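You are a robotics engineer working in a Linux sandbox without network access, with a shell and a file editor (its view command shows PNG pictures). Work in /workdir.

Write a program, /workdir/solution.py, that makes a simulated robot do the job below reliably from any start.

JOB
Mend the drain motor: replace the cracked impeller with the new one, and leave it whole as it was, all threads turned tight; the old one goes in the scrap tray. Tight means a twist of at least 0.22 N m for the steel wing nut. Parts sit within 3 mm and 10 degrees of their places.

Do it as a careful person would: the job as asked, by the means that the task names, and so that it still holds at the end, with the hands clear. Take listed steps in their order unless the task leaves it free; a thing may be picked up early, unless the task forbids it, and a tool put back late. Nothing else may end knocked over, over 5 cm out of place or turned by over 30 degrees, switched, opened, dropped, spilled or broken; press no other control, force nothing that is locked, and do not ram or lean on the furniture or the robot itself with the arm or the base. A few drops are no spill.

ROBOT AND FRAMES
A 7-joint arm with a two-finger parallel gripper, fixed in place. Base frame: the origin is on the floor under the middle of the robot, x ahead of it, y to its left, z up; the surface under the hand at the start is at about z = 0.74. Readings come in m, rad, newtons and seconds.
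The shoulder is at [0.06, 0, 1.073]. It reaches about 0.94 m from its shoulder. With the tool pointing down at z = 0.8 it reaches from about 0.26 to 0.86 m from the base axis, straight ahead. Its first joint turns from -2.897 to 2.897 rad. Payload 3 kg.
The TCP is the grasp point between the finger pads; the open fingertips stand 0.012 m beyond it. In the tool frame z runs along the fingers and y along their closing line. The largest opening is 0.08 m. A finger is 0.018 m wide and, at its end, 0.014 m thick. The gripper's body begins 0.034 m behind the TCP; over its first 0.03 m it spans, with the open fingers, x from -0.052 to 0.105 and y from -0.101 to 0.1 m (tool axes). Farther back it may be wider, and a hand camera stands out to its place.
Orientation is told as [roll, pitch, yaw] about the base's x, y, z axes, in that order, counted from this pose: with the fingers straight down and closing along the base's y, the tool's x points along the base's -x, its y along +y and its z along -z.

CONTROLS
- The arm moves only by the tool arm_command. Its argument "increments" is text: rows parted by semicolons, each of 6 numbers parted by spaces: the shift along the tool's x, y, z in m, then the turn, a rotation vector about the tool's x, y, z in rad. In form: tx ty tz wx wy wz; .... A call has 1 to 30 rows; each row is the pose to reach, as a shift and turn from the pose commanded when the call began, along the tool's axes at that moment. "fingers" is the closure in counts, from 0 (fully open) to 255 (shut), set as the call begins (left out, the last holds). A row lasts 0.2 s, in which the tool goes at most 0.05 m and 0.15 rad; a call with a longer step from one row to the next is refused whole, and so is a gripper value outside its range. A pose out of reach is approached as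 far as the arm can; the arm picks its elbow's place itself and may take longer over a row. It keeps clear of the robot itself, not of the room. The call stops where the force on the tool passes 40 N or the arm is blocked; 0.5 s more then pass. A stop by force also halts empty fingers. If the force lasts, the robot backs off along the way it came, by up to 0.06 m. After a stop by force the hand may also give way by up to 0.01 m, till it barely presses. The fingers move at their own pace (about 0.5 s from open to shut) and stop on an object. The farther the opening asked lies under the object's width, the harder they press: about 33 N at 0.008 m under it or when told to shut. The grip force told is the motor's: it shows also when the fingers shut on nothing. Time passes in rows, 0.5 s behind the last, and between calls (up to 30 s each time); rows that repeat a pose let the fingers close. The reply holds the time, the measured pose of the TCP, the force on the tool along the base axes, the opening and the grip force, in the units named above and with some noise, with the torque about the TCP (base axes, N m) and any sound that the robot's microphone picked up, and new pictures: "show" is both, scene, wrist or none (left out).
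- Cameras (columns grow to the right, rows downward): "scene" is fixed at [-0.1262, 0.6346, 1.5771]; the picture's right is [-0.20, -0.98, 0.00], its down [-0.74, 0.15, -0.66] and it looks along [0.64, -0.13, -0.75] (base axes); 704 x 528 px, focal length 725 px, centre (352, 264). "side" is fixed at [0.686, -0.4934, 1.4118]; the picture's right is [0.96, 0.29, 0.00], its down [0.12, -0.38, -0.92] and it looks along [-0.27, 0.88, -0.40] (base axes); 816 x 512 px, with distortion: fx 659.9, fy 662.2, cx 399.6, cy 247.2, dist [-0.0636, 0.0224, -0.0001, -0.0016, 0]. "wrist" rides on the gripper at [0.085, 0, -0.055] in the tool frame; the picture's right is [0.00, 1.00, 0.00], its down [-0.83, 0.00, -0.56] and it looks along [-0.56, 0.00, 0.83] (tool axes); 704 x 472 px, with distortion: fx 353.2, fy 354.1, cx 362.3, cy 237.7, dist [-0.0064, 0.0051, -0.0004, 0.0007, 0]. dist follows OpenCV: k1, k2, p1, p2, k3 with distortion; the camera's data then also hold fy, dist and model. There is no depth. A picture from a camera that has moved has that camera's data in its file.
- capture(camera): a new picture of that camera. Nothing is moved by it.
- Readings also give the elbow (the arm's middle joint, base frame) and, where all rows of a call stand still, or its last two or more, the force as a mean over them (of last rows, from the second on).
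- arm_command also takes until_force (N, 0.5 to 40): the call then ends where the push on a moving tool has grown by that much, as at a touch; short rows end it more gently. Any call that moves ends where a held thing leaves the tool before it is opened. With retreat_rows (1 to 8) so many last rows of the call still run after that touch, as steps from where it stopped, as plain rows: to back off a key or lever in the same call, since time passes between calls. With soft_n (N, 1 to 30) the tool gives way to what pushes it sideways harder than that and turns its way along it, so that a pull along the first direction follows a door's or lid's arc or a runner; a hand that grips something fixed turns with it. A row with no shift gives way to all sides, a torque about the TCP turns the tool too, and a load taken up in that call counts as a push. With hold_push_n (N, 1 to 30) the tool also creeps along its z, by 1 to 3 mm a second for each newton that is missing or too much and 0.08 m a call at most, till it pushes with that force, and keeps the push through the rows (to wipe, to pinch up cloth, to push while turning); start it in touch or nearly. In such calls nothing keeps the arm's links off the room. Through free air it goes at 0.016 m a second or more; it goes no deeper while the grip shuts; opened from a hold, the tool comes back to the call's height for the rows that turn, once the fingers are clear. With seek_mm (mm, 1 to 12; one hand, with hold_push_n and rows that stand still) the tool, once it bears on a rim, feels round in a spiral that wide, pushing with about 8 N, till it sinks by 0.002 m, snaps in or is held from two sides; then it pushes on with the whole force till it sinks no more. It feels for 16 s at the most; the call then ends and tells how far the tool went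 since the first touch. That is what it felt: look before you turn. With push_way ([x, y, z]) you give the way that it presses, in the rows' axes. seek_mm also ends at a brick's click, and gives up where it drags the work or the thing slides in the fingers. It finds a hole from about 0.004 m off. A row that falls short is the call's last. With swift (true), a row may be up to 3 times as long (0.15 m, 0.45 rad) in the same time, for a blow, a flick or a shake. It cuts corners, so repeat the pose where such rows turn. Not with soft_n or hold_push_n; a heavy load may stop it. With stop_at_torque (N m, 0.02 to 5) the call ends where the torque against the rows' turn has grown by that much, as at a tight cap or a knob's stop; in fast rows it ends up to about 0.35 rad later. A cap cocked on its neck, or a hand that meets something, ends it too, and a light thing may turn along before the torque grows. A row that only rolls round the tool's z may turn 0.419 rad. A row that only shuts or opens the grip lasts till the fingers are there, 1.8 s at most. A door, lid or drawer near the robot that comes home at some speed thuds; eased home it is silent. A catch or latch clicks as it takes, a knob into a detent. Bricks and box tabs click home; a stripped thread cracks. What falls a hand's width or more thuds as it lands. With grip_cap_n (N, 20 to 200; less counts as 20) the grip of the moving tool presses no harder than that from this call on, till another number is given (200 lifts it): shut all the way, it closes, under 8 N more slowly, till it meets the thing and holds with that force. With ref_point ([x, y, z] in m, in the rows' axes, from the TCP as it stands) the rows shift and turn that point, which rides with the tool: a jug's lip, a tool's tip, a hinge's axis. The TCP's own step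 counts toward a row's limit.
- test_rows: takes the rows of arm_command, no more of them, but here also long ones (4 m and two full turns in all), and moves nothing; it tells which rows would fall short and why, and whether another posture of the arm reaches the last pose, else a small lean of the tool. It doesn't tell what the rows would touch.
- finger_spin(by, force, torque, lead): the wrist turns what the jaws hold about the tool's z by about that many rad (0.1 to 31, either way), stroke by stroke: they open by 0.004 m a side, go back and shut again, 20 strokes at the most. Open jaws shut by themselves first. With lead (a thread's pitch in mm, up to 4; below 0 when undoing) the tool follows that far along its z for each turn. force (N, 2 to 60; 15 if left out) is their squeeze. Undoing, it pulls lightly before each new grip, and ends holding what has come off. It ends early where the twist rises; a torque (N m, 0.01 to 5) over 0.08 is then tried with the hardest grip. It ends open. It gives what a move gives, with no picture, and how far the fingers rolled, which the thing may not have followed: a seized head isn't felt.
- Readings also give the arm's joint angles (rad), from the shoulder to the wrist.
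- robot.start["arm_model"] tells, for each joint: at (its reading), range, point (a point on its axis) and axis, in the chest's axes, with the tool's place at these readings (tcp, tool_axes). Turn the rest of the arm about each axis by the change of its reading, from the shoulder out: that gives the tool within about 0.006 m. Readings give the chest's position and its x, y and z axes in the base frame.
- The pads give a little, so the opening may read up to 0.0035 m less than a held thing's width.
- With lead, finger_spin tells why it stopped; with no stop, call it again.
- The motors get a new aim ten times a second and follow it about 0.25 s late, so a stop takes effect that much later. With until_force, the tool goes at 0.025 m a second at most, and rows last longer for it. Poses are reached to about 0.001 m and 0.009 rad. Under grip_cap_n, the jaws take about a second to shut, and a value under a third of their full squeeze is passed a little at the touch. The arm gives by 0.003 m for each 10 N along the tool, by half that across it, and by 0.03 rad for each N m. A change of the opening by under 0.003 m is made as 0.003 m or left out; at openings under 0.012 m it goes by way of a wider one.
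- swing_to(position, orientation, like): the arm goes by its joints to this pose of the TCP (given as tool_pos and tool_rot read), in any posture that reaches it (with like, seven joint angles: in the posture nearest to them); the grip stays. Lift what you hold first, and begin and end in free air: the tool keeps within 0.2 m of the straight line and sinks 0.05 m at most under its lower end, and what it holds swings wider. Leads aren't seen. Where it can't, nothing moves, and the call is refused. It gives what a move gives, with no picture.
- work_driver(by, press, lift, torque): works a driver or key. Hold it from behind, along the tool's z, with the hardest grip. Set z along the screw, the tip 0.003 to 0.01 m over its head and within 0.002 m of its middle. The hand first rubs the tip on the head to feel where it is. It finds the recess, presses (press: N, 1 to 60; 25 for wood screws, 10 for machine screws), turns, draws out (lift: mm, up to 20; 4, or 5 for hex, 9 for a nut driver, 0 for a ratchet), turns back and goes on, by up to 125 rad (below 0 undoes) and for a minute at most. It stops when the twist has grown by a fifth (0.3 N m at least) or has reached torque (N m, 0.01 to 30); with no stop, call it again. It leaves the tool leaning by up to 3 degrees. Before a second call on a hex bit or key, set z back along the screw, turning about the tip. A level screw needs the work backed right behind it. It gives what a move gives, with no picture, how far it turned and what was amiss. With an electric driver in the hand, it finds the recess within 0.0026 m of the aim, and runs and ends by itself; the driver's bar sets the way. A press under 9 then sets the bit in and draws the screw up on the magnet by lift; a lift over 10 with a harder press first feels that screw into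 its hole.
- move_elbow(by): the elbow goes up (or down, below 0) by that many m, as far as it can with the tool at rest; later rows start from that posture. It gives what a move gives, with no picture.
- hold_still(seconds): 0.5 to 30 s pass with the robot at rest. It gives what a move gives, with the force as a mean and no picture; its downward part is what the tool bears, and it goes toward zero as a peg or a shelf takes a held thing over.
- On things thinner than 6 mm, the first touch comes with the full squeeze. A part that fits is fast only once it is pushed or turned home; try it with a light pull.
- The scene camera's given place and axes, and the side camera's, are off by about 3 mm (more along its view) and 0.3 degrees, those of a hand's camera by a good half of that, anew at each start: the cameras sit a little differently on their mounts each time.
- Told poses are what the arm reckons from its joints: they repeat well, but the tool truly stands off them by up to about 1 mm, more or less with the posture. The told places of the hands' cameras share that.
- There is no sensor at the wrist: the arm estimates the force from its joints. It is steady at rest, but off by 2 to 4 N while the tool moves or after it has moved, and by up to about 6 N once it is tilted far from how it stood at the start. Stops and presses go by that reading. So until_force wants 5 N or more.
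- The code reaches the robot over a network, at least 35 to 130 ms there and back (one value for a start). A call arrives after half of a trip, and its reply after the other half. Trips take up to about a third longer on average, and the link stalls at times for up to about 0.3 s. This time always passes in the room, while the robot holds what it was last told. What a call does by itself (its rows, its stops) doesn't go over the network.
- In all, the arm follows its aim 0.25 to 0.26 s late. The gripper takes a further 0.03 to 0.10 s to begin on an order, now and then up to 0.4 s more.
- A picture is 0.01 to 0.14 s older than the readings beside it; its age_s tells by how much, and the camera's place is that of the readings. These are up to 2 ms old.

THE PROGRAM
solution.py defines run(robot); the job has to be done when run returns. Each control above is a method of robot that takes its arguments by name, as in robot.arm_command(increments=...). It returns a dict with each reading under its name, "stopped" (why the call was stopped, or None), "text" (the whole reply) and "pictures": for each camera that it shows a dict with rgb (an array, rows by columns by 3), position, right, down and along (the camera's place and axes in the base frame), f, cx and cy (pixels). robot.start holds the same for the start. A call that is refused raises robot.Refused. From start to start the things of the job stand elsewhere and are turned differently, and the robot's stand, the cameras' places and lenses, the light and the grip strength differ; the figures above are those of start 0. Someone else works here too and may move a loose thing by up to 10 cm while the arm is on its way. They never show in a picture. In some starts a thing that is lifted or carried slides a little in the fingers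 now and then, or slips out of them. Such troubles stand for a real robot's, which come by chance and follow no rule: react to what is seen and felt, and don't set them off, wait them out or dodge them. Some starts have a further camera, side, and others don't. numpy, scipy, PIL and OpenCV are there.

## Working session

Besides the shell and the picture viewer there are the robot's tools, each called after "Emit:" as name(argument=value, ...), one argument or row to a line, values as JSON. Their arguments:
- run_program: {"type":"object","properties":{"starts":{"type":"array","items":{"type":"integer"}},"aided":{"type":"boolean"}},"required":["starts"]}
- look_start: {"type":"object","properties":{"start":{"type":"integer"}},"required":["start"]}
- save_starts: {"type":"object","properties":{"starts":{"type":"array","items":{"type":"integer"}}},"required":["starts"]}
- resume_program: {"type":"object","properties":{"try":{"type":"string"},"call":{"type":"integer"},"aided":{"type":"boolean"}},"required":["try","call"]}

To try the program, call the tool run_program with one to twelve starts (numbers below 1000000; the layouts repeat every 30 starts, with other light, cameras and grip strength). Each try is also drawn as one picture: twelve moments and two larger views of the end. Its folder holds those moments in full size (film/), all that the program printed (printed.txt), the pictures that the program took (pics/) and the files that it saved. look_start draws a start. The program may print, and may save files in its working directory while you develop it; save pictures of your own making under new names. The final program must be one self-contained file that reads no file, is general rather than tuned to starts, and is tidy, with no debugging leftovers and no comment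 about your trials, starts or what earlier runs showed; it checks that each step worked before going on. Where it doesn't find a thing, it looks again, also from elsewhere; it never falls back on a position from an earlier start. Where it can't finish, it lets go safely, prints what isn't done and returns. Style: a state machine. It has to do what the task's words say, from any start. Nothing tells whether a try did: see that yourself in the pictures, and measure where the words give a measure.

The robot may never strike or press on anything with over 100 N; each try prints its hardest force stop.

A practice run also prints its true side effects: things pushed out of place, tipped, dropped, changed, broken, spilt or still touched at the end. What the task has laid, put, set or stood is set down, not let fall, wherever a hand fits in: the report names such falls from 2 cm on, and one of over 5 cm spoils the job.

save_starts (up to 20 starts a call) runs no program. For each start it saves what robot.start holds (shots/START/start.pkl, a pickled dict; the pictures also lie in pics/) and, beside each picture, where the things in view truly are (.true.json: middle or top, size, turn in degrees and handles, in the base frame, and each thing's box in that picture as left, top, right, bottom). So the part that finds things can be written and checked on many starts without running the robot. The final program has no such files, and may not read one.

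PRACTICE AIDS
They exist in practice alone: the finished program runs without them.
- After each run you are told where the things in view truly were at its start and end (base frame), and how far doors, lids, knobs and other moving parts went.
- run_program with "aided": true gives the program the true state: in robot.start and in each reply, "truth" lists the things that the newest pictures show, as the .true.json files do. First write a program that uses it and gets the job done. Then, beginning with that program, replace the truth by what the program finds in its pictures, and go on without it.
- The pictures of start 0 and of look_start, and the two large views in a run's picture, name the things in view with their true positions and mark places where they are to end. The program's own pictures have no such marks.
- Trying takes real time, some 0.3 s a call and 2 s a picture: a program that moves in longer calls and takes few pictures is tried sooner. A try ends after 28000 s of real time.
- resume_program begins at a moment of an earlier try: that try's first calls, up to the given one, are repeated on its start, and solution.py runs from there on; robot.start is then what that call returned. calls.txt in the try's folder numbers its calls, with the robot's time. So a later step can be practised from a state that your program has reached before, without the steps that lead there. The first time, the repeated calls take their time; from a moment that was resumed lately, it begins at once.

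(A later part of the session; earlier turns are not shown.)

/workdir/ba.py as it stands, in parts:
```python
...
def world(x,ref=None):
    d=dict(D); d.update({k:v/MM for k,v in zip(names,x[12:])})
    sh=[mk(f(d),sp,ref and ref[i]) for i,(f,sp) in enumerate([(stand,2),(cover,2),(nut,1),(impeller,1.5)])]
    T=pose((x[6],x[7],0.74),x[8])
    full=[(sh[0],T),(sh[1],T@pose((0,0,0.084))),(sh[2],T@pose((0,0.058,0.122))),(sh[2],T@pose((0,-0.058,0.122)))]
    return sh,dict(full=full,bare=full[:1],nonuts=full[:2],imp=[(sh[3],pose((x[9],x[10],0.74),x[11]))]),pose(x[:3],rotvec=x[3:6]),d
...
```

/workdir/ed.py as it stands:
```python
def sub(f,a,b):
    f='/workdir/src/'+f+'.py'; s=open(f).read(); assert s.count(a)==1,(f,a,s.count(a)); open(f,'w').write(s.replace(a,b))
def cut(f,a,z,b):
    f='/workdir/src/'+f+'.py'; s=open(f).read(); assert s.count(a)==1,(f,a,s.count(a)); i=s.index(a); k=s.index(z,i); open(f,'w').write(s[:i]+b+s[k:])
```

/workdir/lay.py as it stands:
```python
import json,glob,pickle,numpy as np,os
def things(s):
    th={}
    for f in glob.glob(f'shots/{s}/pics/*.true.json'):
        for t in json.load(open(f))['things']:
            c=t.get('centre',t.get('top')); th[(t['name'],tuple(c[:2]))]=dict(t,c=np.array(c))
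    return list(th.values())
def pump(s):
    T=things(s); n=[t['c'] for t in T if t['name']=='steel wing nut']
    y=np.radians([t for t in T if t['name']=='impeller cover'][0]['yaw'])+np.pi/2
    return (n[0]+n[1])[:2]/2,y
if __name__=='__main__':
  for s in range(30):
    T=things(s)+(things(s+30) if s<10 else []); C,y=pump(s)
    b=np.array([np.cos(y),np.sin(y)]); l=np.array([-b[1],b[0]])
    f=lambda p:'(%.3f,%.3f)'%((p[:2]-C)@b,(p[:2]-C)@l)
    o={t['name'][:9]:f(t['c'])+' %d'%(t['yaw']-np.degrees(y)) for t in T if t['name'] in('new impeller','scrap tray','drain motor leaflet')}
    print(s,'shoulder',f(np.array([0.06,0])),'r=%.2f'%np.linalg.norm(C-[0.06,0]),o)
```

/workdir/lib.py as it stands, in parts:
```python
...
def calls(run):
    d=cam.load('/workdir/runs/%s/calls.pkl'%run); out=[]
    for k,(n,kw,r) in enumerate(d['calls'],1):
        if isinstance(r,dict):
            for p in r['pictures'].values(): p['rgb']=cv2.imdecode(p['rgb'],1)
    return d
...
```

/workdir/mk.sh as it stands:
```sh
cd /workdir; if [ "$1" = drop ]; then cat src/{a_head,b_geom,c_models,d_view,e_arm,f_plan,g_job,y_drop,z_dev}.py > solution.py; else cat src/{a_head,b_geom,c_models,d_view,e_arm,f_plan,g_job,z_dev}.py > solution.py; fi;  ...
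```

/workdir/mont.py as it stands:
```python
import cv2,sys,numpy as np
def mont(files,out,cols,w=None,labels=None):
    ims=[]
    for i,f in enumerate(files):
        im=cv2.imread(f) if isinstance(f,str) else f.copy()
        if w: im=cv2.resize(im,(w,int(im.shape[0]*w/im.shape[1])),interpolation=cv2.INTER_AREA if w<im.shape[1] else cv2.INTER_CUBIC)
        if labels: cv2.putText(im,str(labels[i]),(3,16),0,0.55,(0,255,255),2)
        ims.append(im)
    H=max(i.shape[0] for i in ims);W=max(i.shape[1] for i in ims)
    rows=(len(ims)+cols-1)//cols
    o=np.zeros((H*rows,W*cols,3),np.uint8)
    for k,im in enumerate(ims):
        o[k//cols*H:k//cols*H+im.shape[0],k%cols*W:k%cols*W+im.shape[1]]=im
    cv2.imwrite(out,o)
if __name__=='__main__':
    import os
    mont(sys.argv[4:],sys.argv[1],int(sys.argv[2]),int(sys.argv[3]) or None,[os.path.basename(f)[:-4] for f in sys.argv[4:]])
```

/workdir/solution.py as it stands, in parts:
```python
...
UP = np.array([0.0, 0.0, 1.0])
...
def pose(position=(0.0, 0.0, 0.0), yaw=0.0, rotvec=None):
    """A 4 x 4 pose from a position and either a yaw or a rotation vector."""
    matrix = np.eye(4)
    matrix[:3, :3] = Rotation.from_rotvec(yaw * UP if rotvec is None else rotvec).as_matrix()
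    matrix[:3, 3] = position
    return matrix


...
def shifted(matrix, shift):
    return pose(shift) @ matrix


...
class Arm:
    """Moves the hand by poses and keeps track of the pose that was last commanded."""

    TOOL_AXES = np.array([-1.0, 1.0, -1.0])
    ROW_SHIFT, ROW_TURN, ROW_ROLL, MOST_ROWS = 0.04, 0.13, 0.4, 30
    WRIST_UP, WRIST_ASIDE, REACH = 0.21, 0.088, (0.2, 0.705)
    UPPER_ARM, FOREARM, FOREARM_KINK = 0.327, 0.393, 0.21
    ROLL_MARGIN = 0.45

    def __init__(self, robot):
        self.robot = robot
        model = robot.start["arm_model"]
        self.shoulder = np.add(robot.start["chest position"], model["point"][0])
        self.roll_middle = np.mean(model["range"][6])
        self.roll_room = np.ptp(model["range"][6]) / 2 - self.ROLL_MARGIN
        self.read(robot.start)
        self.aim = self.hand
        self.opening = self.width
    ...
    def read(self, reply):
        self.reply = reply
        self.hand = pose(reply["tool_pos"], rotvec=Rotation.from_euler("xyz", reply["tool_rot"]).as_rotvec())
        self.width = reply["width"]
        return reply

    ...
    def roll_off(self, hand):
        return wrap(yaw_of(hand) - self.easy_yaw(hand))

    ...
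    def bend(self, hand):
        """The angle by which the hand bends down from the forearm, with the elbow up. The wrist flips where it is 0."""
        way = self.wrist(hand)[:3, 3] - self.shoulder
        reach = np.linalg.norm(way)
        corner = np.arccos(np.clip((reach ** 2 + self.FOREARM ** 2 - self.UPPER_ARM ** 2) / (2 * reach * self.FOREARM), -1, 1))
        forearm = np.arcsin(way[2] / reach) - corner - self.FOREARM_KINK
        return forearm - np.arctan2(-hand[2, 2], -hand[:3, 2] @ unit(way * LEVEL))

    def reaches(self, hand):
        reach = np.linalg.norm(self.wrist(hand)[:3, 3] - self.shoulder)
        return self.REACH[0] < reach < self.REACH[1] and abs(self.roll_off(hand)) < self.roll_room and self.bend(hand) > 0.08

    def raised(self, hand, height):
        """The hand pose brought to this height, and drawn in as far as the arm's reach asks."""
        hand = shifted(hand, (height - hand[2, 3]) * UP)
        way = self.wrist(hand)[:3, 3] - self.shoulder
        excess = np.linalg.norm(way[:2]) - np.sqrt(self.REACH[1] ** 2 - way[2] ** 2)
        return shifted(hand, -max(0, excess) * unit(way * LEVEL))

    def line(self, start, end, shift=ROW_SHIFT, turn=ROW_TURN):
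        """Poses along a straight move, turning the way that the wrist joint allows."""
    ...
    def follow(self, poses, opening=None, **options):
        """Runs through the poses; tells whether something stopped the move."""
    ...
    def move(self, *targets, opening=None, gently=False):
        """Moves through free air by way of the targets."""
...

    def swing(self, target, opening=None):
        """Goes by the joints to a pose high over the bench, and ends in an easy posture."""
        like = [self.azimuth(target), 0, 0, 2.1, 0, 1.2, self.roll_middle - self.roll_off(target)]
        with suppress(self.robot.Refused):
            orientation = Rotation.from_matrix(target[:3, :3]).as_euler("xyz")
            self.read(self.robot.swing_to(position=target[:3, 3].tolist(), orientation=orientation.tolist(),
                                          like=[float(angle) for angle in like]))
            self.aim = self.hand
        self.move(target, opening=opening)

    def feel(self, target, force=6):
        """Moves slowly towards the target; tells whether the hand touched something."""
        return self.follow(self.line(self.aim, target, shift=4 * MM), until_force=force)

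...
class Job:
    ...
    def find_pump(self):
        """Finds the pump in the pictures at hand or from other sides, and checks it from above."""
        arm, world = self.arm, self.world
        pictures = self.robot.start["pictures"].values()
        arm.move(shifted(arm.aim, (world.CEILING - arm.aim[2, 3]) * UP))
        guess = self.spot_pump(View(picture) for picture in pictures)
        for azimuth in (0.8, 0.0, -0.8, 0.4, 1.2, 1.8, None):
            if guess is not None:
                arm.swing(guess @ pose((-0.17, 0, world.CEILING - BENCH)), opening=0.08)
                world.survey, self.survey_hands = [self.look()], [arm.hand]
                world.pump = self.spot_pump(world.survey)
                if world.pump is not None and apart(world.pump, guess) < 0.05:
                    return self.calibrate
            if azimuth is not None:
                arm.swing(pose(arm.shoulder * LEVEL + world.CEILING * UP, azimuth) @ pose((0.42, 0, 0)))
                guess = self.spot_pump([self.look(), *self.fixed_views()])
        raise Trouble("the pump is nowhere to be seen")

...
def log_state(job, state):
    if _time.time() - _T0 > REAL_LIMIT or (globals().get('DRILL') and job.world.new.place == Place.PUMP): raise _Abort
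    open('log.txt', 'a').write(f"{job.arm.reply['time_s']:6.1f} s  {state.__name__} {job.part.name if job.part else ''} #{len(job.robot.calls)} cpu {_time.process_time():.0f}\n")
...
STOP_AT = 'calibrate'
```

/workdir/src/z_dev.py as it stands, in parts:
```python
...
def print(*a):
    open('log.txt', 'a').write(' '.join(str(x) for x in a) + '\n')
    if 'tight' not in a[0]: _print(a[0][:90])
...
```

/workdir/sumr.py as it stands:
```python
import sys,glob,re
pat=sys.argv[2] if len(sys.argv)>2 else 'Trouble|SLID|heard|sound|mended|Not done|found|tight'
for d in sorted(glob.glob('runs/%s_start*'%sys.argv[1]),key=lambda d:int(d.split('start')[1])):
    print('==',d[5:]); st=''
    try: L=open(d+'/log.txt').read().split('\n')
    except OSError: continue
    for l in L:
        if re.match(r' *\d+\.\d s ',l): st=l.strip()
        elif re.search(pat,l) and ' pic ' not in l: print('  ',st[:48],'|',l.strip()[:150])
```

Emit:
run_program(
  starts=[103,41,373,319,302,310,332,105,367],
)

```text
start 103: the program ran to its end; ended at 331 s after 139 calls; force stops 0; side effects: none; picture: runs/031_start103/film.png
truly, at the start (base frame, m): new impeller middle [0.383, 0.569, 0.754], turned -137.0 degrees; impeller cover middle [0.144, 0.646, 0.859], turned -45.0 degrees; steel wing nut middle [0.115, 0.699, 0.872], turned -45.0 degrees; steel wing nut middle [0.197, 0.617, 0.872], turned -45.0 degrees; scrap tray top [0.247, 0.489, 0.744], turned 61.0 degrees
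truly, at the end (base frame, m): new impeller middle [0.383, 0.569, 0.754], turned -137.0 degrees; impeller cover middle [0.144, 0.646, 0.859], turned -45.0 degrees; steel wing nut middle [0.115, 0.699, 0.872], turned -45.0 degrees; steel wing nut middle [0.197, 0.617, 0.872], turned -45.0 degrees; scrap tray top [0.247, 0.489, 0.744], turned 61.0 degrees
and did not arrive (out of reach).
Trouble: the hand did not arrive (out of reach).
Trouble: the hand did not arrive (out of reach).
Trouble: the hand did not arrive (out of reach).
Trouble: the hand did not arrive (out of reach).
Trouble: the hand did not arrive (out of reach).
Trouble: the hand did not arrive (out of reach).
Trouble: the hand did not arrive (out of reach).
Trouble: the hand did not arrive (out of reach).
Trouble: the hand did not arrive (out of reach).
Trouble: the hand did not arrive (out of reach).
Trouble: the hand did not arrive (out of reach).
Trouble: the hand did not arrive (out of reach).
Trouble: the hand did not arrive (out of reach).
Trouble: the hand did not arrive (out of reach).
Trouble: the hand did not arrive (out of reach).
Trouble: the hand did not arrive (out of reach).
Trouble: the hand did not arrive (out of reach).
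Trouble: the hand did not arrive (out of reach).
Trouble: the hand did not arrive (out of reach).
Trouble: the hand did not arrive (out of reach).
Trouble: the hand did not arrive (out of reach).
Trouble: the hand did not arrive (out of reach).
Trouble: the hand did not arrive (out of reach).
Trouble: the hand did not arrive (out of reach).
Trouble: the hand did not arrive (out of reach).
Trouble: the hand did not arrive (out of reach).
Trouble: the hand did not arrive (out of reach).
Trouble: the hand did not arrive (out of reach).
Trouble: the hand did not arrive (out of reach).
Trouble: the hand did not arrive (out of reach).
Trouble: the hand did not arrive (out of reach).
Trouble: the hand did not arrive (out of reach).
Trouble: the hand did not arrive (out of reach).
Trouble: the hand did not arrive (out of reach).
Trouble: the hand did not arrive (out of reach).
Trouble: the hand did not arrive (out of reach).
Trouble: the hand did not arrive (out of reach).
Trouble: the hand did not arrive (out of reach).
Trouble: the hand did not arrive (out of reach).
Trouble: the hand did not arrive (out of reach).
Trouble: the hand did not arrive (out of reach).
The drain motor is not mended.
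Not done: the left wing nut is fast on the pump, not on the bench.
Not done: the right wing nut is fast on the pump, not on the bench.
Not done: the cover is fast on the pump, not on the bench.
Not done: the cracked impeller is fast on the pump, not in the scrap tray.
Not done: the new impeller is not found, not fast on the pump.
Not done: the cover and the wing nuts are not put back over a new impeller.
real 595 cpu 232

start 41: the program ran to its end; ended at 854 s after 468 calls; force stops 0; side effects: none; picture: runs/031_start41/film.png
truly, at the start (base frame, m): new impeller middle [0.501, 0.524, 0.754], turned -5.0 degrees; impeller cover middle [0.215, 0.646, 0.859], turned -45.0 degrees; steel wing nut middle [0.185, 0.699, 0.872], turned -45.0 degrees; steel wing nut middle [0.267, 0.617, 0.872], turned -45.0 degrees; scrap tray top [0.331, 0.508, 0.744], turned -62.0 degrees
truly, at the end (base frame, m): new impeller middle [0.226, 0.658, 0.84], turned 44.0 degrees; impeller cover middle [0.215, 0.646, 0.859], turned -45.0 degrees; steel wing nut middle [0.185, 0.699, 0.872], turned 137.0 degrees; steel wing nut middle [0.267, 0.617, 0.872], turned 156.0 degrees; cracked impeller middle [0.332, 0.508, 0.758], turned -60.0 degrees; scrap tray top [0.331, 0.508, 0.744], turned -62.0 degrees; scrap tray middle [0.331, 0.508, 0.754], turned -62.0 degrees; feed board middle [0.488, 0.339, 0.746], turned 45.0 degrees; feed board middle [0.541, 0.286, 0.746], turned 45.0 degrees; drain motor leaflet middle [0.394, 0.804, 0.873], turned -44.0 degrees
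Trouble: the hand did not arrive (stopped in row 1: the arm was blocked (arm near the robo
Trouble: the hand did not arrive (stopped in row 1: the arm was blocked (arm near the robo
Trouble: the hand did not arrive (stopped in row 1: the arm was blocked (arm near the robo
Trouble: the hand did not arrive (stopped in row 1: the arm was blocked (arm near the robo
Trouble: the hand did not arrive (stopped in row 1: the arm was blocked (arm near the robo
Trouble: the hand did not arrive (stopped in row 2: the arm was blocked (arm near the robo
Trouble: the hand did not arrive (stopped in row 1: the arm was blocked (arm near the robo
Trouble: the hand did not arrive (stopped in row 2: the arm was blocked (arm near the robo
Trouble: the hand did not arrive (stopped in row 1: the arm was blocked (arm near the robo
Trouble: the hand did not arrive (stopped in row 1: the arm was blocked (arm near the robo
Trouble: the hand did not arrive (stopped in row 1: the arm was blocked (arm near the robo
Trouble: the hand did not arrive (stopped in row 1: the arm was blocked (arm near the robo
Trouble: the hand did not arrive (stopped in row 1: the arm was blocked (arm near the robo
Trouble: the hand did not arrive (stopped in row 1: the arm was blocked (arm near the robo
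Trouble: the hand did not arrive (stopped in row 1: the arm was blocked (arm near the robo
Trouble: the hand did not arrive (stopped in row 1: the arm was blocked (arm near the robo
Trouble: the hand did not arrive (stopped in row 1: the arm was blocked (arm near the robo
Trouble: the hand did not arrive (stopped in row 1: the arm was blocked (arm near the robo
Trouble: the hand did not arrive (stopped in row 1: the arm was blocked (arm near the robo
Trouble: the hand did not arrive (stopped in row 1: the arm was blocked (arm near the robo
Trouble: the hand did not arrive (stopped in row 1: the arm was blocked (arm near the robo
Trouble: the hand did not arrive (stopped in row 1: the arm was blocked (arm near the robo
Trouble: the hand did not arrive (stopped in row 1: the arm was blocked (arm near the robo
Trouble: the hand did not arrive (stopped in row 1: the arm was blocked (arm near the robo
Trouble: the hand did not arrive (stopped in row 1: the arm was blocked (arm near the robo
Trouble: the hand did not arrive (stopped in row 1: the arm was blocked (arm near the robo
The drain motor is mended.
real 1167 cpu 50

start 373: the program ran to its end; ended at 274 s after 139 calls; force stops 0; side effects: none; picture: runs/031_start373/film.png
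truly, at the start (base frame, m): new impeller middle [0.383, 0.569, 0.754], turned -137.0 degrees; impeller cover middle [0.144, 0.646, 0.859], turned -45.0 degrees; steel wing nut middle [0.115, 0.699, 0.872], turned -45.0 degrees; steel wing nut middle [0.197, 0.617, 0.872], turned -45.0 degrees; scrap tray top [0.247, 0.489, 0.744], turned 61.0 degrees
truly, at the end (base frame, m): new impeller middle [0.383, 0.569, 0.754], turned -137.0 degrees; impeller cover middle [0.144, 0.646, 0.859], turned -45.0 degrees; steel wing nut middle [0.115, 0.699, 0.872], turned -45.0 degrees; steel wing nut middle [0.197, 0.617, 0.872], turned -45.0 degrees; scrap tray top [0.247, 0.489, 0.744], turned 61.0 degrees
and did not arrive (out of reach).
Trouble: the hand did not arrive (out of reach).
Trouble: the hand did not arrive (out of reach).
Trouble: the hand did not arrive (out of reach).
Trouble: the hand did not arrive (out of reach).
Trouble: the hand did not arrive (out of reach).
Trouble: the hand did not arrive (out of reach).
Trouble: the hand did not arrive (out of reach).
Trouble: the hand did not arrive (out of reach).
Trouble: the hand did not arrive (out of reach).
Trouble: the hand did not arrive (out of reach).
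Trouble: the hand did not arrive (out of reach).
Trouble: the hand did not arrive (out of reach).
Trouble: the hand did not arrive (out of reach).
Trouble: the hand did not arrive (out of reach).
Trouble: the hand did not arrive (out of reach).
Trouble: the hand did not arrive (out of reach).
Trouble: the hand did not arrive (out of reach).
Trouble: the hand did not arrive (out of reach).
Trouble: the hand did not arrive (out of reach).
Trouble: the hand did not arrive (out of reach).
Trouble: the hand did not arrive (out of reach).
Trouble: the hand did not arrive (out of reach).
Trouble: the hand did not arrive (out of reach).
Trouble: the hand did not arrive (out of reach).
Trouble: the hand did not arrive (out of reach).
Trouble: the hand did not arrive (out of reach).
Trouble: the hand did not arrive (out of reach).
Trouble: the hand did not arrive (out of reach).
Trouble: the hand did not arrive (out of reach).
Trouble: the hand did not arrive (out of reach).
Trouble: the hand did not arrive (out of reach).
Trouble: the hand did not arrive (out of reach).
Trouble: the hand did not arrive (out of reach).
Trouble: the hand did not arrive (out of reach).
Trouble: the hand did not arrive (out of reach).
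Trouble: the hand did not arrive (out of reach).
Trouble: the hand did not arrive (out of reach).
Trouble: the hand did not arrive (out of reach).
Trouble: the hand did not arrive (out of reach).
Trouble: the hand did not arrive (out of reach).
Trouble: the hand did not arrive (out of reach).
The drain motor is not mended.
Not done: the left wing nut is fast on the pump, not on the bench.
Not done: the right wing nut is fast on the pump, not on the bench.
Not done: the cover is fast on the pump, not on the bench.
Not done: the cracked impeller is fast on the pump, not in the scrap tray.
Not done: the new impeller is not found, not fast on the pump.
Not done: the cover and the wing nuts are not put back over a new impeller.
real 533 cpu 188

start 319: the program ran to its end; ended at 868 s after 455 calls; force stops 0; side effects: none; picture: runs/031_start319/film.png
truly, at the start (base frame, m): new impeller middle [0.411, 0.572, 0.754], turned -177.0 degrees; impeller cover middle [0.286, 0.646, 0.859], turned -45.0 degrees; steel wing nut middle [0.256, 0.699, 0.872], turned -45.0 degrees; steel wing nut middle [0.338, 0.617, 0.872], turned -45.0 degrees; scrap tray top [0.491, 0.449, 0.744], turned 147.0 degrees
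truly, at the end (base frame, m): new impeller middle [0.297, 0.657, 0.84], turned -135.0 degrees; impeller cover middle [0.285, 0.647, 0.859], turned -45.0 degrees; steel wing nut middle [0.256, 0.699, 0.872], turned 121.0 degrees; steel wing nut middle [0.338, 0.617, 0.872], turned 146.0 degrees; cracked impeller middle [0.492, 0.447, 0.758], turned -75.0 degrees; scrap tray top [0.491, 0.449, 0.744], turned 147.0 degrees; scrap tray middle [0.491, 0.449, 0.754], turned 147.0 degrees; feed board middle [0.559, 0.339, 0.746], turned 45.0 degrees; feed board middle [0.612, 0.286, 0.746], turned 45.0 degrees; pressure bar middle [0.658, 0.24, 0.747], turned 45.0 degrees; wringer leaflet middle [0.851, 0.476, 0.873], turned -45.0 degrees
The drain motor is mended.
real 1176 cpu 52

start 302: the program ran to its end; ended at 895 s after 474 calls; force stops 0; side effects: none; picture: runs/031_start302/film.png
truly, at the start (base frame, m): new impeller middle [0.379, 0.508, 0.754], turned 31.0 degrees; impeller cover middle [0.179, 0.611, 0.859], turned -45.0 degrees; steel wing nut middle [0.15, 0.663, 0.872], turned -45.0 degrees; steel wing nut middle [0.232, 0.581, 0.872], turned -45.0 degrees; scrap tray top [0.28, 0.454, 0.744], turned -35.0 degrees
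truly, at the end (base frame, m): new impeller middle [0.191, 0.622, 0.84], turned 45.0 degrees; impeller cover middle [0.179, 0.611, 0.859], turned -45.0 degrees; steel wing nut middle [0.15, 0.663, 0.872], turned 130.0 degrees; steel wing nut middle [0.232, 0.581, 0.872], turned 148.0 degrees; cracked impeller middle [0.281, 0.453, 0.758], turned -60.0 degrees; scrap tray top [0.28, 0.454, 0.744], turned -35.0 degrees; scrap tray middle [0.28, 0.454, 0.754], turned -35.0 degrees; feed board middle [0.453, 0.304, 0.746], turned 45.0 degrees; feed board middle [0.506, 0.251, 0.746], turned 45.0 degrees; drain motor leaflet middle [0.395, 0.757, 0.873], turned -54.0 degrees
The drain motor is mended.
real 1255 cpu 69

start 310: the program ran to its end; ended at 1012 s after 497 calls; force stops 0; side effects: none; picture: runs/031_start310/film.png
truly, at the start (base frame, m): new impeller middle [0.405, 0.356, 0.754], turned -20.0 degrees; impeller cover middle [0.179, 0.54, 0.859], turned -45.0 degrees; steel wing nut middle [0.15, 0.593, 0.872], turned -45.0 degrees; steel wing nut middle [0.232, 0.511, 0.872], turned -45.0 degrees; scrap tray top [0.274, 0.438, 0.744], turned -134.0 degrees
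truly, at the end (base frame, m): new impeller middle [0.191, 0.552, 0.84], turned 45.0 degrees; impeller cover middle [0.179, 0.54, 0.859], turned -46.0 degrees; steel wing nut middle [0.15, 0.593, 0.872], turned 137.0 degrees; steel wing nut middle [0.232, 0.511, 0.872], turned -39.0 degrees; cracked impeller middle [0.272, 0.441, 0.758], turned -14.0 degrees; scrap tray top [0.274, 0.438, 0.744], turned -134.0 degrees; scrap tray middle [0.274, 0.438, 0.754], turned -134.0 degrees; drain motor leaflet middle [0.338, 0.694, 0.873], turned -49.0 degrees; feed board middle [0.453, 0.233, 0.746], turned 45.0 degrees; feed board middle [0.506, 0.18, 0.746], turned 45.0 degrees
The drain motor is mended.
real 1361 cpu 127

start 332: the program ran to its end; ended at 926 s after 511 calls; force stops 0; side effects: none; picture: runs/031_start332/film.png
truly, at the start (base frame, m): new impeller middle [0.379, 0.508, 0.754], turned 31.0 degrees; impeller cover middle [0.179, 0.611, 0.859], turned -45.0 degrees; steel wing nut middle [0.15, 0.663, 0.872], turned -45.0 degrees; steel wing nut middle [0.232, 0.581, 0.872], turned -45.0 degrees; scrap tray top [0.28, 0.454, 0.744], turned -35.0 degrees
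truly, at the end (base frame, m): new impeller middle [0.191, 0.622, 0.84], turned 45.0 degrees; impeller cover middle [0.18, 0.612, 0.859], turned -45.0 degrees; steel wing nut middle [0.15, 0.663, 0.872], turned 130.0 degrees; steel wing nut middle [0.232, 0.581, 0.872], turned 140.0 degrees; cracked impeller middle [0.28, 0.454, 0.758], turned -60.0 degrees; scrap tray top [0.28, 0.454, 0.744], turned -35.0 degrees; scrap tray middle [0.28, 0.454, 0.754], turned -35.0 degrees; feed board middle [0.453, 0.304, 0.746], turned 45.0 degrees; feed board middle [0.506, 0.251, 0.746], turned 45.0 degrees; drain motor leaflet middle [0.395, 0.757, 0.873], turned -54.0 degrees
The drain motor is mended.
real 1291 cpu 53

start 105: the program ran to its end; ended at 897 s after 504 calls; force stops 0; side effects: none; picture: runs/031_start105/film.png
truly, at the start (base frame, m): new impeller middle [0.358, 0.368, 0.754], turned 151.0 degrees; impeller cover middle [0.25, 0.611, 0.859], turned -45.0 degrees; steel wing nut middle [0.221, 0.663, 0.872], turned -45.0 degrees; steel wing nut middle [0.303, 0.581, 0.872], turned -45.0 degrees; scrap tray top [0.4, 0.557, 0.744], turned 89.0 degrees
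truly, at the end (base frame, m): new impeller middle [0.262, 0.622, 0.84], turned 135.0 degrees; impeller cover middle [0.251, 0.611, 0.859], turned -45.0 degrees; steel wing nut middle [0.221, 0.663, 0.872], turned 116.0 degrees; steel wing nut middle [0.303, 0.581, 0.872], turned 131.0 degrees; cracked impeller middle [0.4, 0.558, 0.758], turned -61.0 degrees; scrap tray top [0.4, 0.557, 0.744], turned 89.0 degrees; scrap tray middle [0.4, 0.557, 0.754], turned 89.0 degrees; feed board middle [0.523, 0.304, 0.746], turned 45.0 degrees; drain motor leaflet middle [0.424, 0.839, 0.873], turned -45.0 degrees; feed board middle [0.576, 0.251, 0.746], turned 45.0 degrees
The drain motor is mended.
real 1236 cpu 53

start 367: the program ran to its end; ended at 956 s after 507 calls; force stops 0; side effects: none; picture: runs/031_start367/film.png
truly, at the start (base frame, m): new impeller middle [0.422, 0.53, 0.754], turned -177.0 degrees; impeller cover middle [0.286, 0.646, 0.859], turned -45.0 degrees; steel wing nut middle [0.256, 0.699, 0.872], turned -45.0 degrees; steel wing nut middle [0.338, 0.617, 0.872], turned -45.0 degrees; scrap tray top [0.491, 0.455, 0.744], turned -131.0 degrees
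truly, at the end (base frame, m): new impeller middle [0.297, 0.658, 0.84], turned -135.0 degrees; impeller cover middle [0.286, 0.647, 0.859], turned -45.0 degrees; steel wing nut middle [0.256, 0.699, 0.872], turned 142.0 degrees; steel wing nut middle [0.338, 0.617, 0.872], turned 133.0 degrees; cracked impeller middle [0.493, 0.453, 0.758], turned -75.0 degrees; scrap tray top [0.491, 0.455, 0.744], turned -131.0 degrees; scrap tray middle [0.491, 0.455, 0.754], turned -131.0 degrees; feed board middle [0.559, 0.339, 0.746], turned 45.0 degrees; feed board middle [0.612, 0.286, 0.746], turned 45.0 degrees; pressure bar middle [0.658, 0.24, 0.747], turned 45.0 degrees; wringer leaflet middle [0.851, 0.476, 0.873], turned -45.0 degrees; drain motor leaflet middle [0.519, 0.781, 0.873], turned -45.0 degrees; top bridge middle [0.717, 0.181, 0.75], turned 45.0 degrees
The drain motor is mended.
real 1285 cpu 55
```

```bash
cd /workdir; cat ed.py; python3 - <<'E'
from ed import *
cut('e_arm','    def swing(self, target','    def feel(self','''    def try_swing(self, target):
        """Goes by the joints to a pose in free air, in an easy posture; tells whether the robot found a way."""
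        like = [self.azimuth(target), 0, 0, 2.1, 0, 1.2, self.roll_middle - self.roll_off(target)]
        orientation = Rotation.from_matrix(target[:3, :3]).as_euler("xyz")
        try:
            self.read(self.robot.swing_to(position=target[:3, 3].tolist(), orientation=orientation.tolist(),
                                          like=[float(angle) for angle in like]))
        except self.robot.Refused:
            return False
        self.aim = self.hand
        return not self.reply["stopped"]

    def swing(self, target, opening=None):
        """Goes to a pose high over the bench. If the camera mast is in the way, the arm folds over its shoulder first."""
        for azimuth in self.FOLDS:
            if self.try_swing(target):
                break
            self.try_swing(pose(self.shoulder, azimuth) @ pose((0.12, 0, 0.33), -self.roll_middle))
        self.move(target, opening=opening)

''')
sub('e_arm','''    ROLL_MARGIN = 0.45
''','''    ROLL_MARGIN = 0.45
    MAST_AZIMUTH, FOLDS = 1.9, (2.85, 2.2, 1.5, 0.8)
''')
sub('e_arm','''        return self.REACH[0] < reach < self.REACH[1] and abs(self.roll_off(hand)) < self.roll_room and self.bend(hand) > 0.08
''','''        return (self.REACH[0] < reach < self.REACH[1] and self.azimuth(hand) < self.MAST_AZIMUTH
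                and abs(self.roll_off(hand)) < self.roll_room and self.bend(hand) > 0.08)
''')
sub('g_job','''        arm.move(shifted(arm.aim, (world.CEILING - arm.aim[2, 3]) * UP))
        guess''','''        arm.follow(arm.line(arm.aim, arm.raised(arm.aim, world.CEILING)))
        guess''')
sub('g_job','(0.8, 0.0, -0.8, 0.4, 1.2, 1.8, None)','(0.8, 0.0, -0.8, 0.4, 1.2, 1.6, None)')
sub('z_dev',"    if _time.time() - _T0 > REAL_LIMIT or","    if (globals().get('STOP_AT') and (state.__name__ == STOP_AT or job.setbacks > 2)) or _time.time() - _T0 > REAL_LIMIT or")
E
bash mk.sh; echo "STOP_AT = 'calibrate'" >> solution.py; grep -c try_swing solution.py; python3 sumr.py 031_start310 'Trouble|search|found|SLID|stop' | head -20
```

```text
def sub(f,a,b):
    f='/workdir/src/'+f+'.py'; s=open(f).read(); assert s.count(a)==1,(f,a,s.count(a)); open(f,'w').write(s.replace(a,b))
def cut(f,a,z,b):
    f='/workdir/src/'+f+'.py'; s=open(f).read(); assert s.count(a)==1,(f,a,s.count(a)); i=s.index(a); k=s.index(z,i); open(f,'w').write(s[:i]+b+s[k:])
3
```

Emit:
run_program(
  starts=[103,41,373,319,302,310,332,105,367],
)

```text
start 103: the program ran to its end; ended at 18 s after 6 calls; force stops 0; side effects: none; picture: runs/032_start103/film.png
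truly, at the start (base frame, m): new impeller middle [0.383, 0.569, 0.754], turned -137.0 degrees; impeller cover middle [0.144, 0.646, 0.859], turned -45.0 degrees; steel wing nut middle [0.115, 0.699, 0.872], turned -45.0 degrees; steel wing nut middle [0.197, 0.617, 0.872], turned -45.0 degrees; scrap tray top [0.247, 0.489, 0.744], turned 61.0 degrees
truly, at the end (base frame, m): new impeller middle [0.383, 0.569, 0.754], turned -137.0 degrees; impeller cover middle [0.144, 0.646, 0.859], turned -45.0 degrees; steel wing nut middle [0.115, 0.699, 0.872], turned -45.0 degrees; steel wing nut middle [0.197, 0.617, 0.872], turned -45.0 degrees; scrap tray top [0.247, 0.489, 0.744], turned 61.0 degrees
aborted
real 23 cpu 7

start 41: the program ran to its end; ended at 10 s after 4 calls; force stops 0; side effects: none; picture: runs/032_start41/film.png
truly, at the start (base frame, m): new impeller middle [0.501, 0.524, 0.754], turned -5.0 degrees; impeller cover middle [0.215, 0.646, 0.859], turned -45.0 degrees; steel wing nut middle [0.185, 0.699, 0.872], turned -45.0 degrees; steel wing nut middle [0.267, 0.617, 0.872], turned -45.0 degrees; scrap tray top [0.331, 0.508, 0.744], turned -62.0 degrees
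truly, at the end (base frame, m): new impeller middle [0.501, 0.524, 0.754], turned -5.0 degrees; impeller cover middle [0.215, 0.646, 0.859], turned -45.0 degrees; steel wing nut middle [0.185, 0.699, 0.872], turned -45.0 degrees; steel wing nut middle [0.267, 0.617, 0.872], turned -45.0 degrees; scrap tray top [0.331, 0.508, 0.744], turned -62.0 degrees
aborted
real 20 cpu 6

start 373: the program ran to its end; ended at 16 s after 6 calls; force stops 0; side effects: none; picture: runs/032_start373/film.png
truly, at the start (base frame, m): new impeller middle [0.383, 0.569, 0.754], turned -137.0 degrees; impeller cover middle [0.144, 0.646, 0.859], turned -45.0 degrees; steel wing nut middle [0.115, 0.699, 0.872], turned -45.0 degrees; steel wing nut middle [0.197, 0.617, 0.872], turned -45.0 degrees; scrap tray top [0.247, 0.489, 0.744], turned 61.0 degrees
truly, at the end (base frame, m): new impeller middle [0.383, 0.569, 0.754], turned -137.0 degrees; impeller cover middle [0.144, 0.646, 0.859], turned -45.0 degrees; steel wing nut middle [0.115, 0.699, 0.872], turned -45.0 degrees; steel wing nut middle [0.197, 0.617, 0.872], turned -45.0 degrees; scrap tray top [0.247, 0.489, 0.744], turned 61.0 degrees
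aborted
real 26 cpu 6

start 319: the program ran to its end; ended at 10 s after 4 calls; force stops 0; side effects: none; picture: runs/032_start319/film.png
truly, at the start (base frame, m): new impeller middle [0.411, 0.572, 0.754], turned -177.0 degrees; impeller cover middle [0.286, 0.646, 0.859], turned -45.0 degrees; steel wing nut middle [0.256, 0.699, 0.872], turned -45.0 degrees; steel wing nut middle [0.338, 0.617, 0.872], turned -45.0 degrees; scrap tray top [0.491, 0.449, 0.744], turned 147.0 degrees
truly, at the end (base frame, m): new impeller middle [0.411, 0.572, 0.754], turned -177.0 degrees; impeller cover middle [0.286, 0.646, 0.859], turned -45.0 degrees; steel wing nut middle [0.256, 0.699, 0.872], turned -45.0 degrees; steel wing nut middle [0.338, 0.617, 0.872], turned -45.0 degrees; scrap tray top [0.491, 0.449, 0.744], turned 147.0 degrees
aborted
real 18 cpu 6

start 302: the program ran to its end; ended at 9 s after 4 calls; force stops 0; side effects: none; picture: runs/032_start302/film.png
truly, at the start (base frame, m): new impeller middle [0.379, 0.508, 0.754], turned 31.0 degrees; impeller cover middle [0.179, 0.611, 0.859], turned -45.0 degrees; steel wing nut middle [0.15, 0.663, 0.872], turned -45.0 degrees; steel wing nut middle [0.232, 0.581, 0.872], turned -45.0 degrees; scrap tray top [0.28, 0.454, 0.744], turned -35.0 degrees
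truly, at the end (base frame, m): new impeller middle [0.379, 0.508, 0.754], turned 31.0 degrees; impeller cover middle [0.179, 0.611, 0.859], turned -45.0 degrees; steel wing nut middle [0.15, 0.663, 0.872], turned -45.0 degrees; steel wing nut middle [0.232, 0.581, 0.872], turned -45.0 degrees; scrap tray top [0.28, 0.454, 0.744], turned -35.0 degrees
aborted
real 17 cpu 6

start 310: the program ran to its end; ended at 9 s after 4 calls; force stops 0; side effects: none; picture: runs/032_start310/film.png
truly, at the start (base frame, m): new impeller middle [0.405, 0.356, 0.754], turned -20.0 degrees; impeller cover middle [0.179, 0.54, 0.859], turned -45.0 degrees; steel wing nut middle [0.15, 0.593, 0.872], turned -45.0 degrees; steel wing nut middle [0.232, 0.511, 0.872], turned -45.0 degrees; scrap tray top [0.274, 0.438, 0.744], turned -134.0 degrees
truly, at the end (base frame, m): new impeller middle [0.405, 0.356, 0.754], turned -20.0 degrees; impeller cover middle [0.179, 0.54, 0.859], turned -45.0 degrees; steel wing nut middle [0.15, 0.593, 0.872], turned -45.0 degrees; steel wing nut middle [0.232, 0.511, 0.872], turned -45.0 degrees; scrap tray top [0.274, 0.438, 0.744], turned -134.0 degrees
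aborted
real 12 cpu 6

start 332: the program ran to its end; ended at 8 s after 4 calls; force stops 0; side effects: none; picture: runs/032_start332/film.png
truly, at the start (base frame, m): new impeller middle [0.379, 0.508, 0.754], turned 31.0 degrees; impeller cover middle [0.179, 0.611, 0.859], turned -45.0 degrees; steel wing nut middle [0.15, 0.663, 0.872], turned -45.0 degrees; steel wing nut middle [0.232, 0.581, 0.872], turned -45.0 degrees; scrap tray top [0.28, 0.454, 0.744], turned -35.0 degrees
truly, at the end (base frame, m): new impeller middle [0.379, 0.508, 0.754], turned 31.0 degrees; impeller cover middle [0.179, 0.611, 0.859], turned -45.0 degrees; steel wing nut middle [0.15, 0.663, 0.872], turned -45.0 degrees; steel wing nut middle [0.232, 0.581, 0.872], turned -45.0 degrees; scrap tray top [0.28, 0.454, 0.744], turned -35.0 degrees
aborted
real 14 cpu 5

start 105: the program ran to its end; ended at 10 s after 4 calls; force stops 0; side effects: none; picture: runs/032_start105/film.png
truly, at the start (base frame, m): new impeller middle [0.358, 0.368, 0.754], turned 151.0 degrees; impeller cover middle [0.25, 0.611, 0.859], turned -45.0 degrees; steel wing nut middle [0.221, 0.663, 0.872], turned -45.0 degrees; steel wing nut middle [0.303, 0.581, 0.872], turned -45.0 degrees; scrap tray top [0.4, 0.557, 0.744], turned 89.0 degrees
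truly, at the end (base frame, m): new impeller middle [0.358, 0.368, 0.754], turned 151.0 degrees; impeller cover middle [0.25, 0.611, 0.859], turned -45.0 degrees; steel wing nut middle [0.221, 0.663, 0.872], turned -45.0 degrees; steel wing nut middle [0.303, 0.581, 0.872], turned -45.0 degrees; scrap tray top [0.4, 0.557, 0.744], turned 89.0 degrees
aborted
real 20 cpu 7

start 367: the program ran to its end; ended at 11 s after 4 calls; force stops 0; side effects: none; picture: runs/032_start367/film.png
truly, at the start (base frame, m): new impeller middle [0.422, 0.53, 0.754], turned -177.0 degrees; impeller cover middle [0.286, 0.646, 0.859], turned -45.0 degrees; steel wing nut middle [0.256, 0.699, 0.872], turned -45.0 degrees; steel wing nut middle [0.338, 0.617, 0.872], turned -45.0 degrees; scrap tray top [0.491, 0.455, 0.744], turned -131.0 degrees
truly, at the end (base frame, m): new impeller middle [0.422, 0.53, 0.754], turned -177.0 degrees; impeller cover middle [0.286, 0.646, 0.859], turned -45.0 degrees; steel wing nut middle [0.256, 0.699, 0.872], turned -45.0 degrees; steel wing nut middle [0.338, 0.617, 0.872], turned -45.0 degrees; scrap tray top [0.491, 0.455, 0.744], turned -131.0 degrees
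aborted
real 19 cpu 8
```

```bash
cd /workdir; for s in 103 41 373; do cat runs/032_start$s/log.txt | cut -c1-150; python3 - <<E
from lib import *
for n,kw,r in calls('032_start$s')['calls']:
    print('  ',n, r if isinstance(r,str) else (r['tool_pos'],r['joint angles'],r['stopped']))
E
done; grep -nE 'Trouble|search|found|SLID|stop:|heard|sound' runs/031_start310/log.txt | grep -v 'torque against\|push' | cut -c1-170 | head -30; cat wl.py
```

```text
   0.0 s  find_pump  #0 cpu 1
      #6 pic 
   arm_command ([-0.1645, 0.3759, 1.1502], [1.009, -0.667, 0.881, 2.236, 0.506, 1.393, 1.672], None)
   swing_to it found no way there; nothing moved
   swing_to ([-0.0545, 0.0348, 1.4031], [2.08, -1.054, 0.143, 1.913, 0.164, 2.274, -1.375], None)
   swing_to ([0.0313, 0.5423, 1.15], [1.553, -0.056, 0.068, 1.929, 0.003, 1.272, 0.843], None)
   arm_command ([0.0309, 0.5421, 1.1503], [1.553, -0.058, 0.068, 1.93, 0.005, 1.271, 0.841], None)
   arm_command ([0.0309, 0.5422, 1.1503], [1.553, -0.058, 0.068, 1.93, 0.005, 1.271, 0.841], None)
   0.0 s  find_pump  #0 cpu 1
      #1 stop: stopped in row 1: the arm was blocked (arm near the robot's body); the commanded pose is now the measured one
      #4 pic 
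   arm_command ([-0.168, 0.466, 1.095], [1.522, -0.117, 0.489, 2.128, 0.061, 1.121, 1.977], "stopped in row 1: the arm was blocked (arm near the robot's body); the commanded pose is now the measured one")
   swing_to ([0.1126, 0.5341, 1.1505], [1.258, -0.079, 0.206, 1.953, 0.019, 1.267, 0.679], None)
   arm_command ([0.1111, 0.5344, 1.1489], [1.258, -0.079, 0.209, 1.957, 0.017, 1.264, 0.682], None)
   arm_command ([0.1111, 0.5344, 1.149], [1.258, -0.079, 0.208, 1.957, 0.017, 1.264, 0.682], None)
   0.0 s  find_pump  #0 cpu 1
      #6 pic 
   arm_command ([-0.1852, 0.3657, 1.1502], [1.126, -0.611, 0.845, 2.234, 0.456, 1.367, 1.777], None)
   swing_to it found no way there; nothing moved
   swing_to ([-0.0546, 0.0351, 1.403], [2.779, -1.011, 0.014, 1.929, 0.016, 2.218, -0.84], None)
   swing_to ([0.0337, 0.5376, 1.1495], [1.62, -0.072, 0.0, 1.95, 0.0, 1.265, 0.833], None)
   arm_command ([0.0322, 0.5375, 1.1507], [1.621, -0.073, 0.0, 1.948, 0.0, 1.267, 0.833], None)
   arm_command ([0.0323, 0.5375, 1.1507], [1.621, -0.073, 0.0, 1.948, 0.0, 1.267, 0.833], None)
54:      #87 stop: stopped in row 11: the force on the tool changed by as much as was asked; the commanded pose now lies on the r
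101:      #167 stop: stopped in row 11: the force on the tool changed by as much as was asked; the commanded pose now lies on the r
121:      #185 stop: stopped in row 11: the force on the tool changed by as much as was asked; the commanded pose now lies on the r
147:      #207 stop: stopped in row 13: the force on the tool changed by as much as was asked; the commanded pose now lies on the r
168:      #225 stop: stopped in row 7: the force on the tool changed by as much as was asked; the commanded pose now lies on the ro
191:      #245 stop: stopped in row 3: the force on the tool changed by as much as was asked; the commanded pose now lies on the ro
216:      #267 stop: stopped in row 4: the force on the tool changed by as much as was asked; the commanded pose now lies on the ro
236:      #320 stop: stopped in row 7: the torque grew by the amount asked; the commanded pose is now the measured one
266: 704.5 s  search right wing nut #370 cpu 83
290:      search right wing nut 0.5
314:      search right wing nut 0.6
315:      found right wing nut BENCH [0.0698 0.4319 0.7505] 0.0 None
331:      #406 stop: stopped in row 3: the force on the tool changed by as much as was asked; the commanded pose now lies on the ro
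336:      #408 stop: stopped in row 5: it sank and bears again, or is held from two sides; the commanded pose is now the measured o
354:      #461 stop: stopped in row 9: the torque grew by the amount asked; the commanded pose is now the measured one
from lib import *
import lay,types
def world_for(run,s):
    d=calls(run); W=wpics(d); C,y=lay.pump(s%30)
    rb=types.SimpleNamespace(start=d['start'],Refused=KeyError,test_rows=lambda increments:dict(text="ok"))
    j=Job(rb); w=j.world
    w.survey=[mkview(r) for k,r in W[:4]]
    w.pump,j.mount=refine(w.survey,PUMP,pose((*C,BENCH),y),ON_A_LEVEL,8*MM,mount=np.eye(4))
    for p in (*w.nuts,w.cover,w.old): p.pose=w.pump@p.seat
    return d,j,w
```

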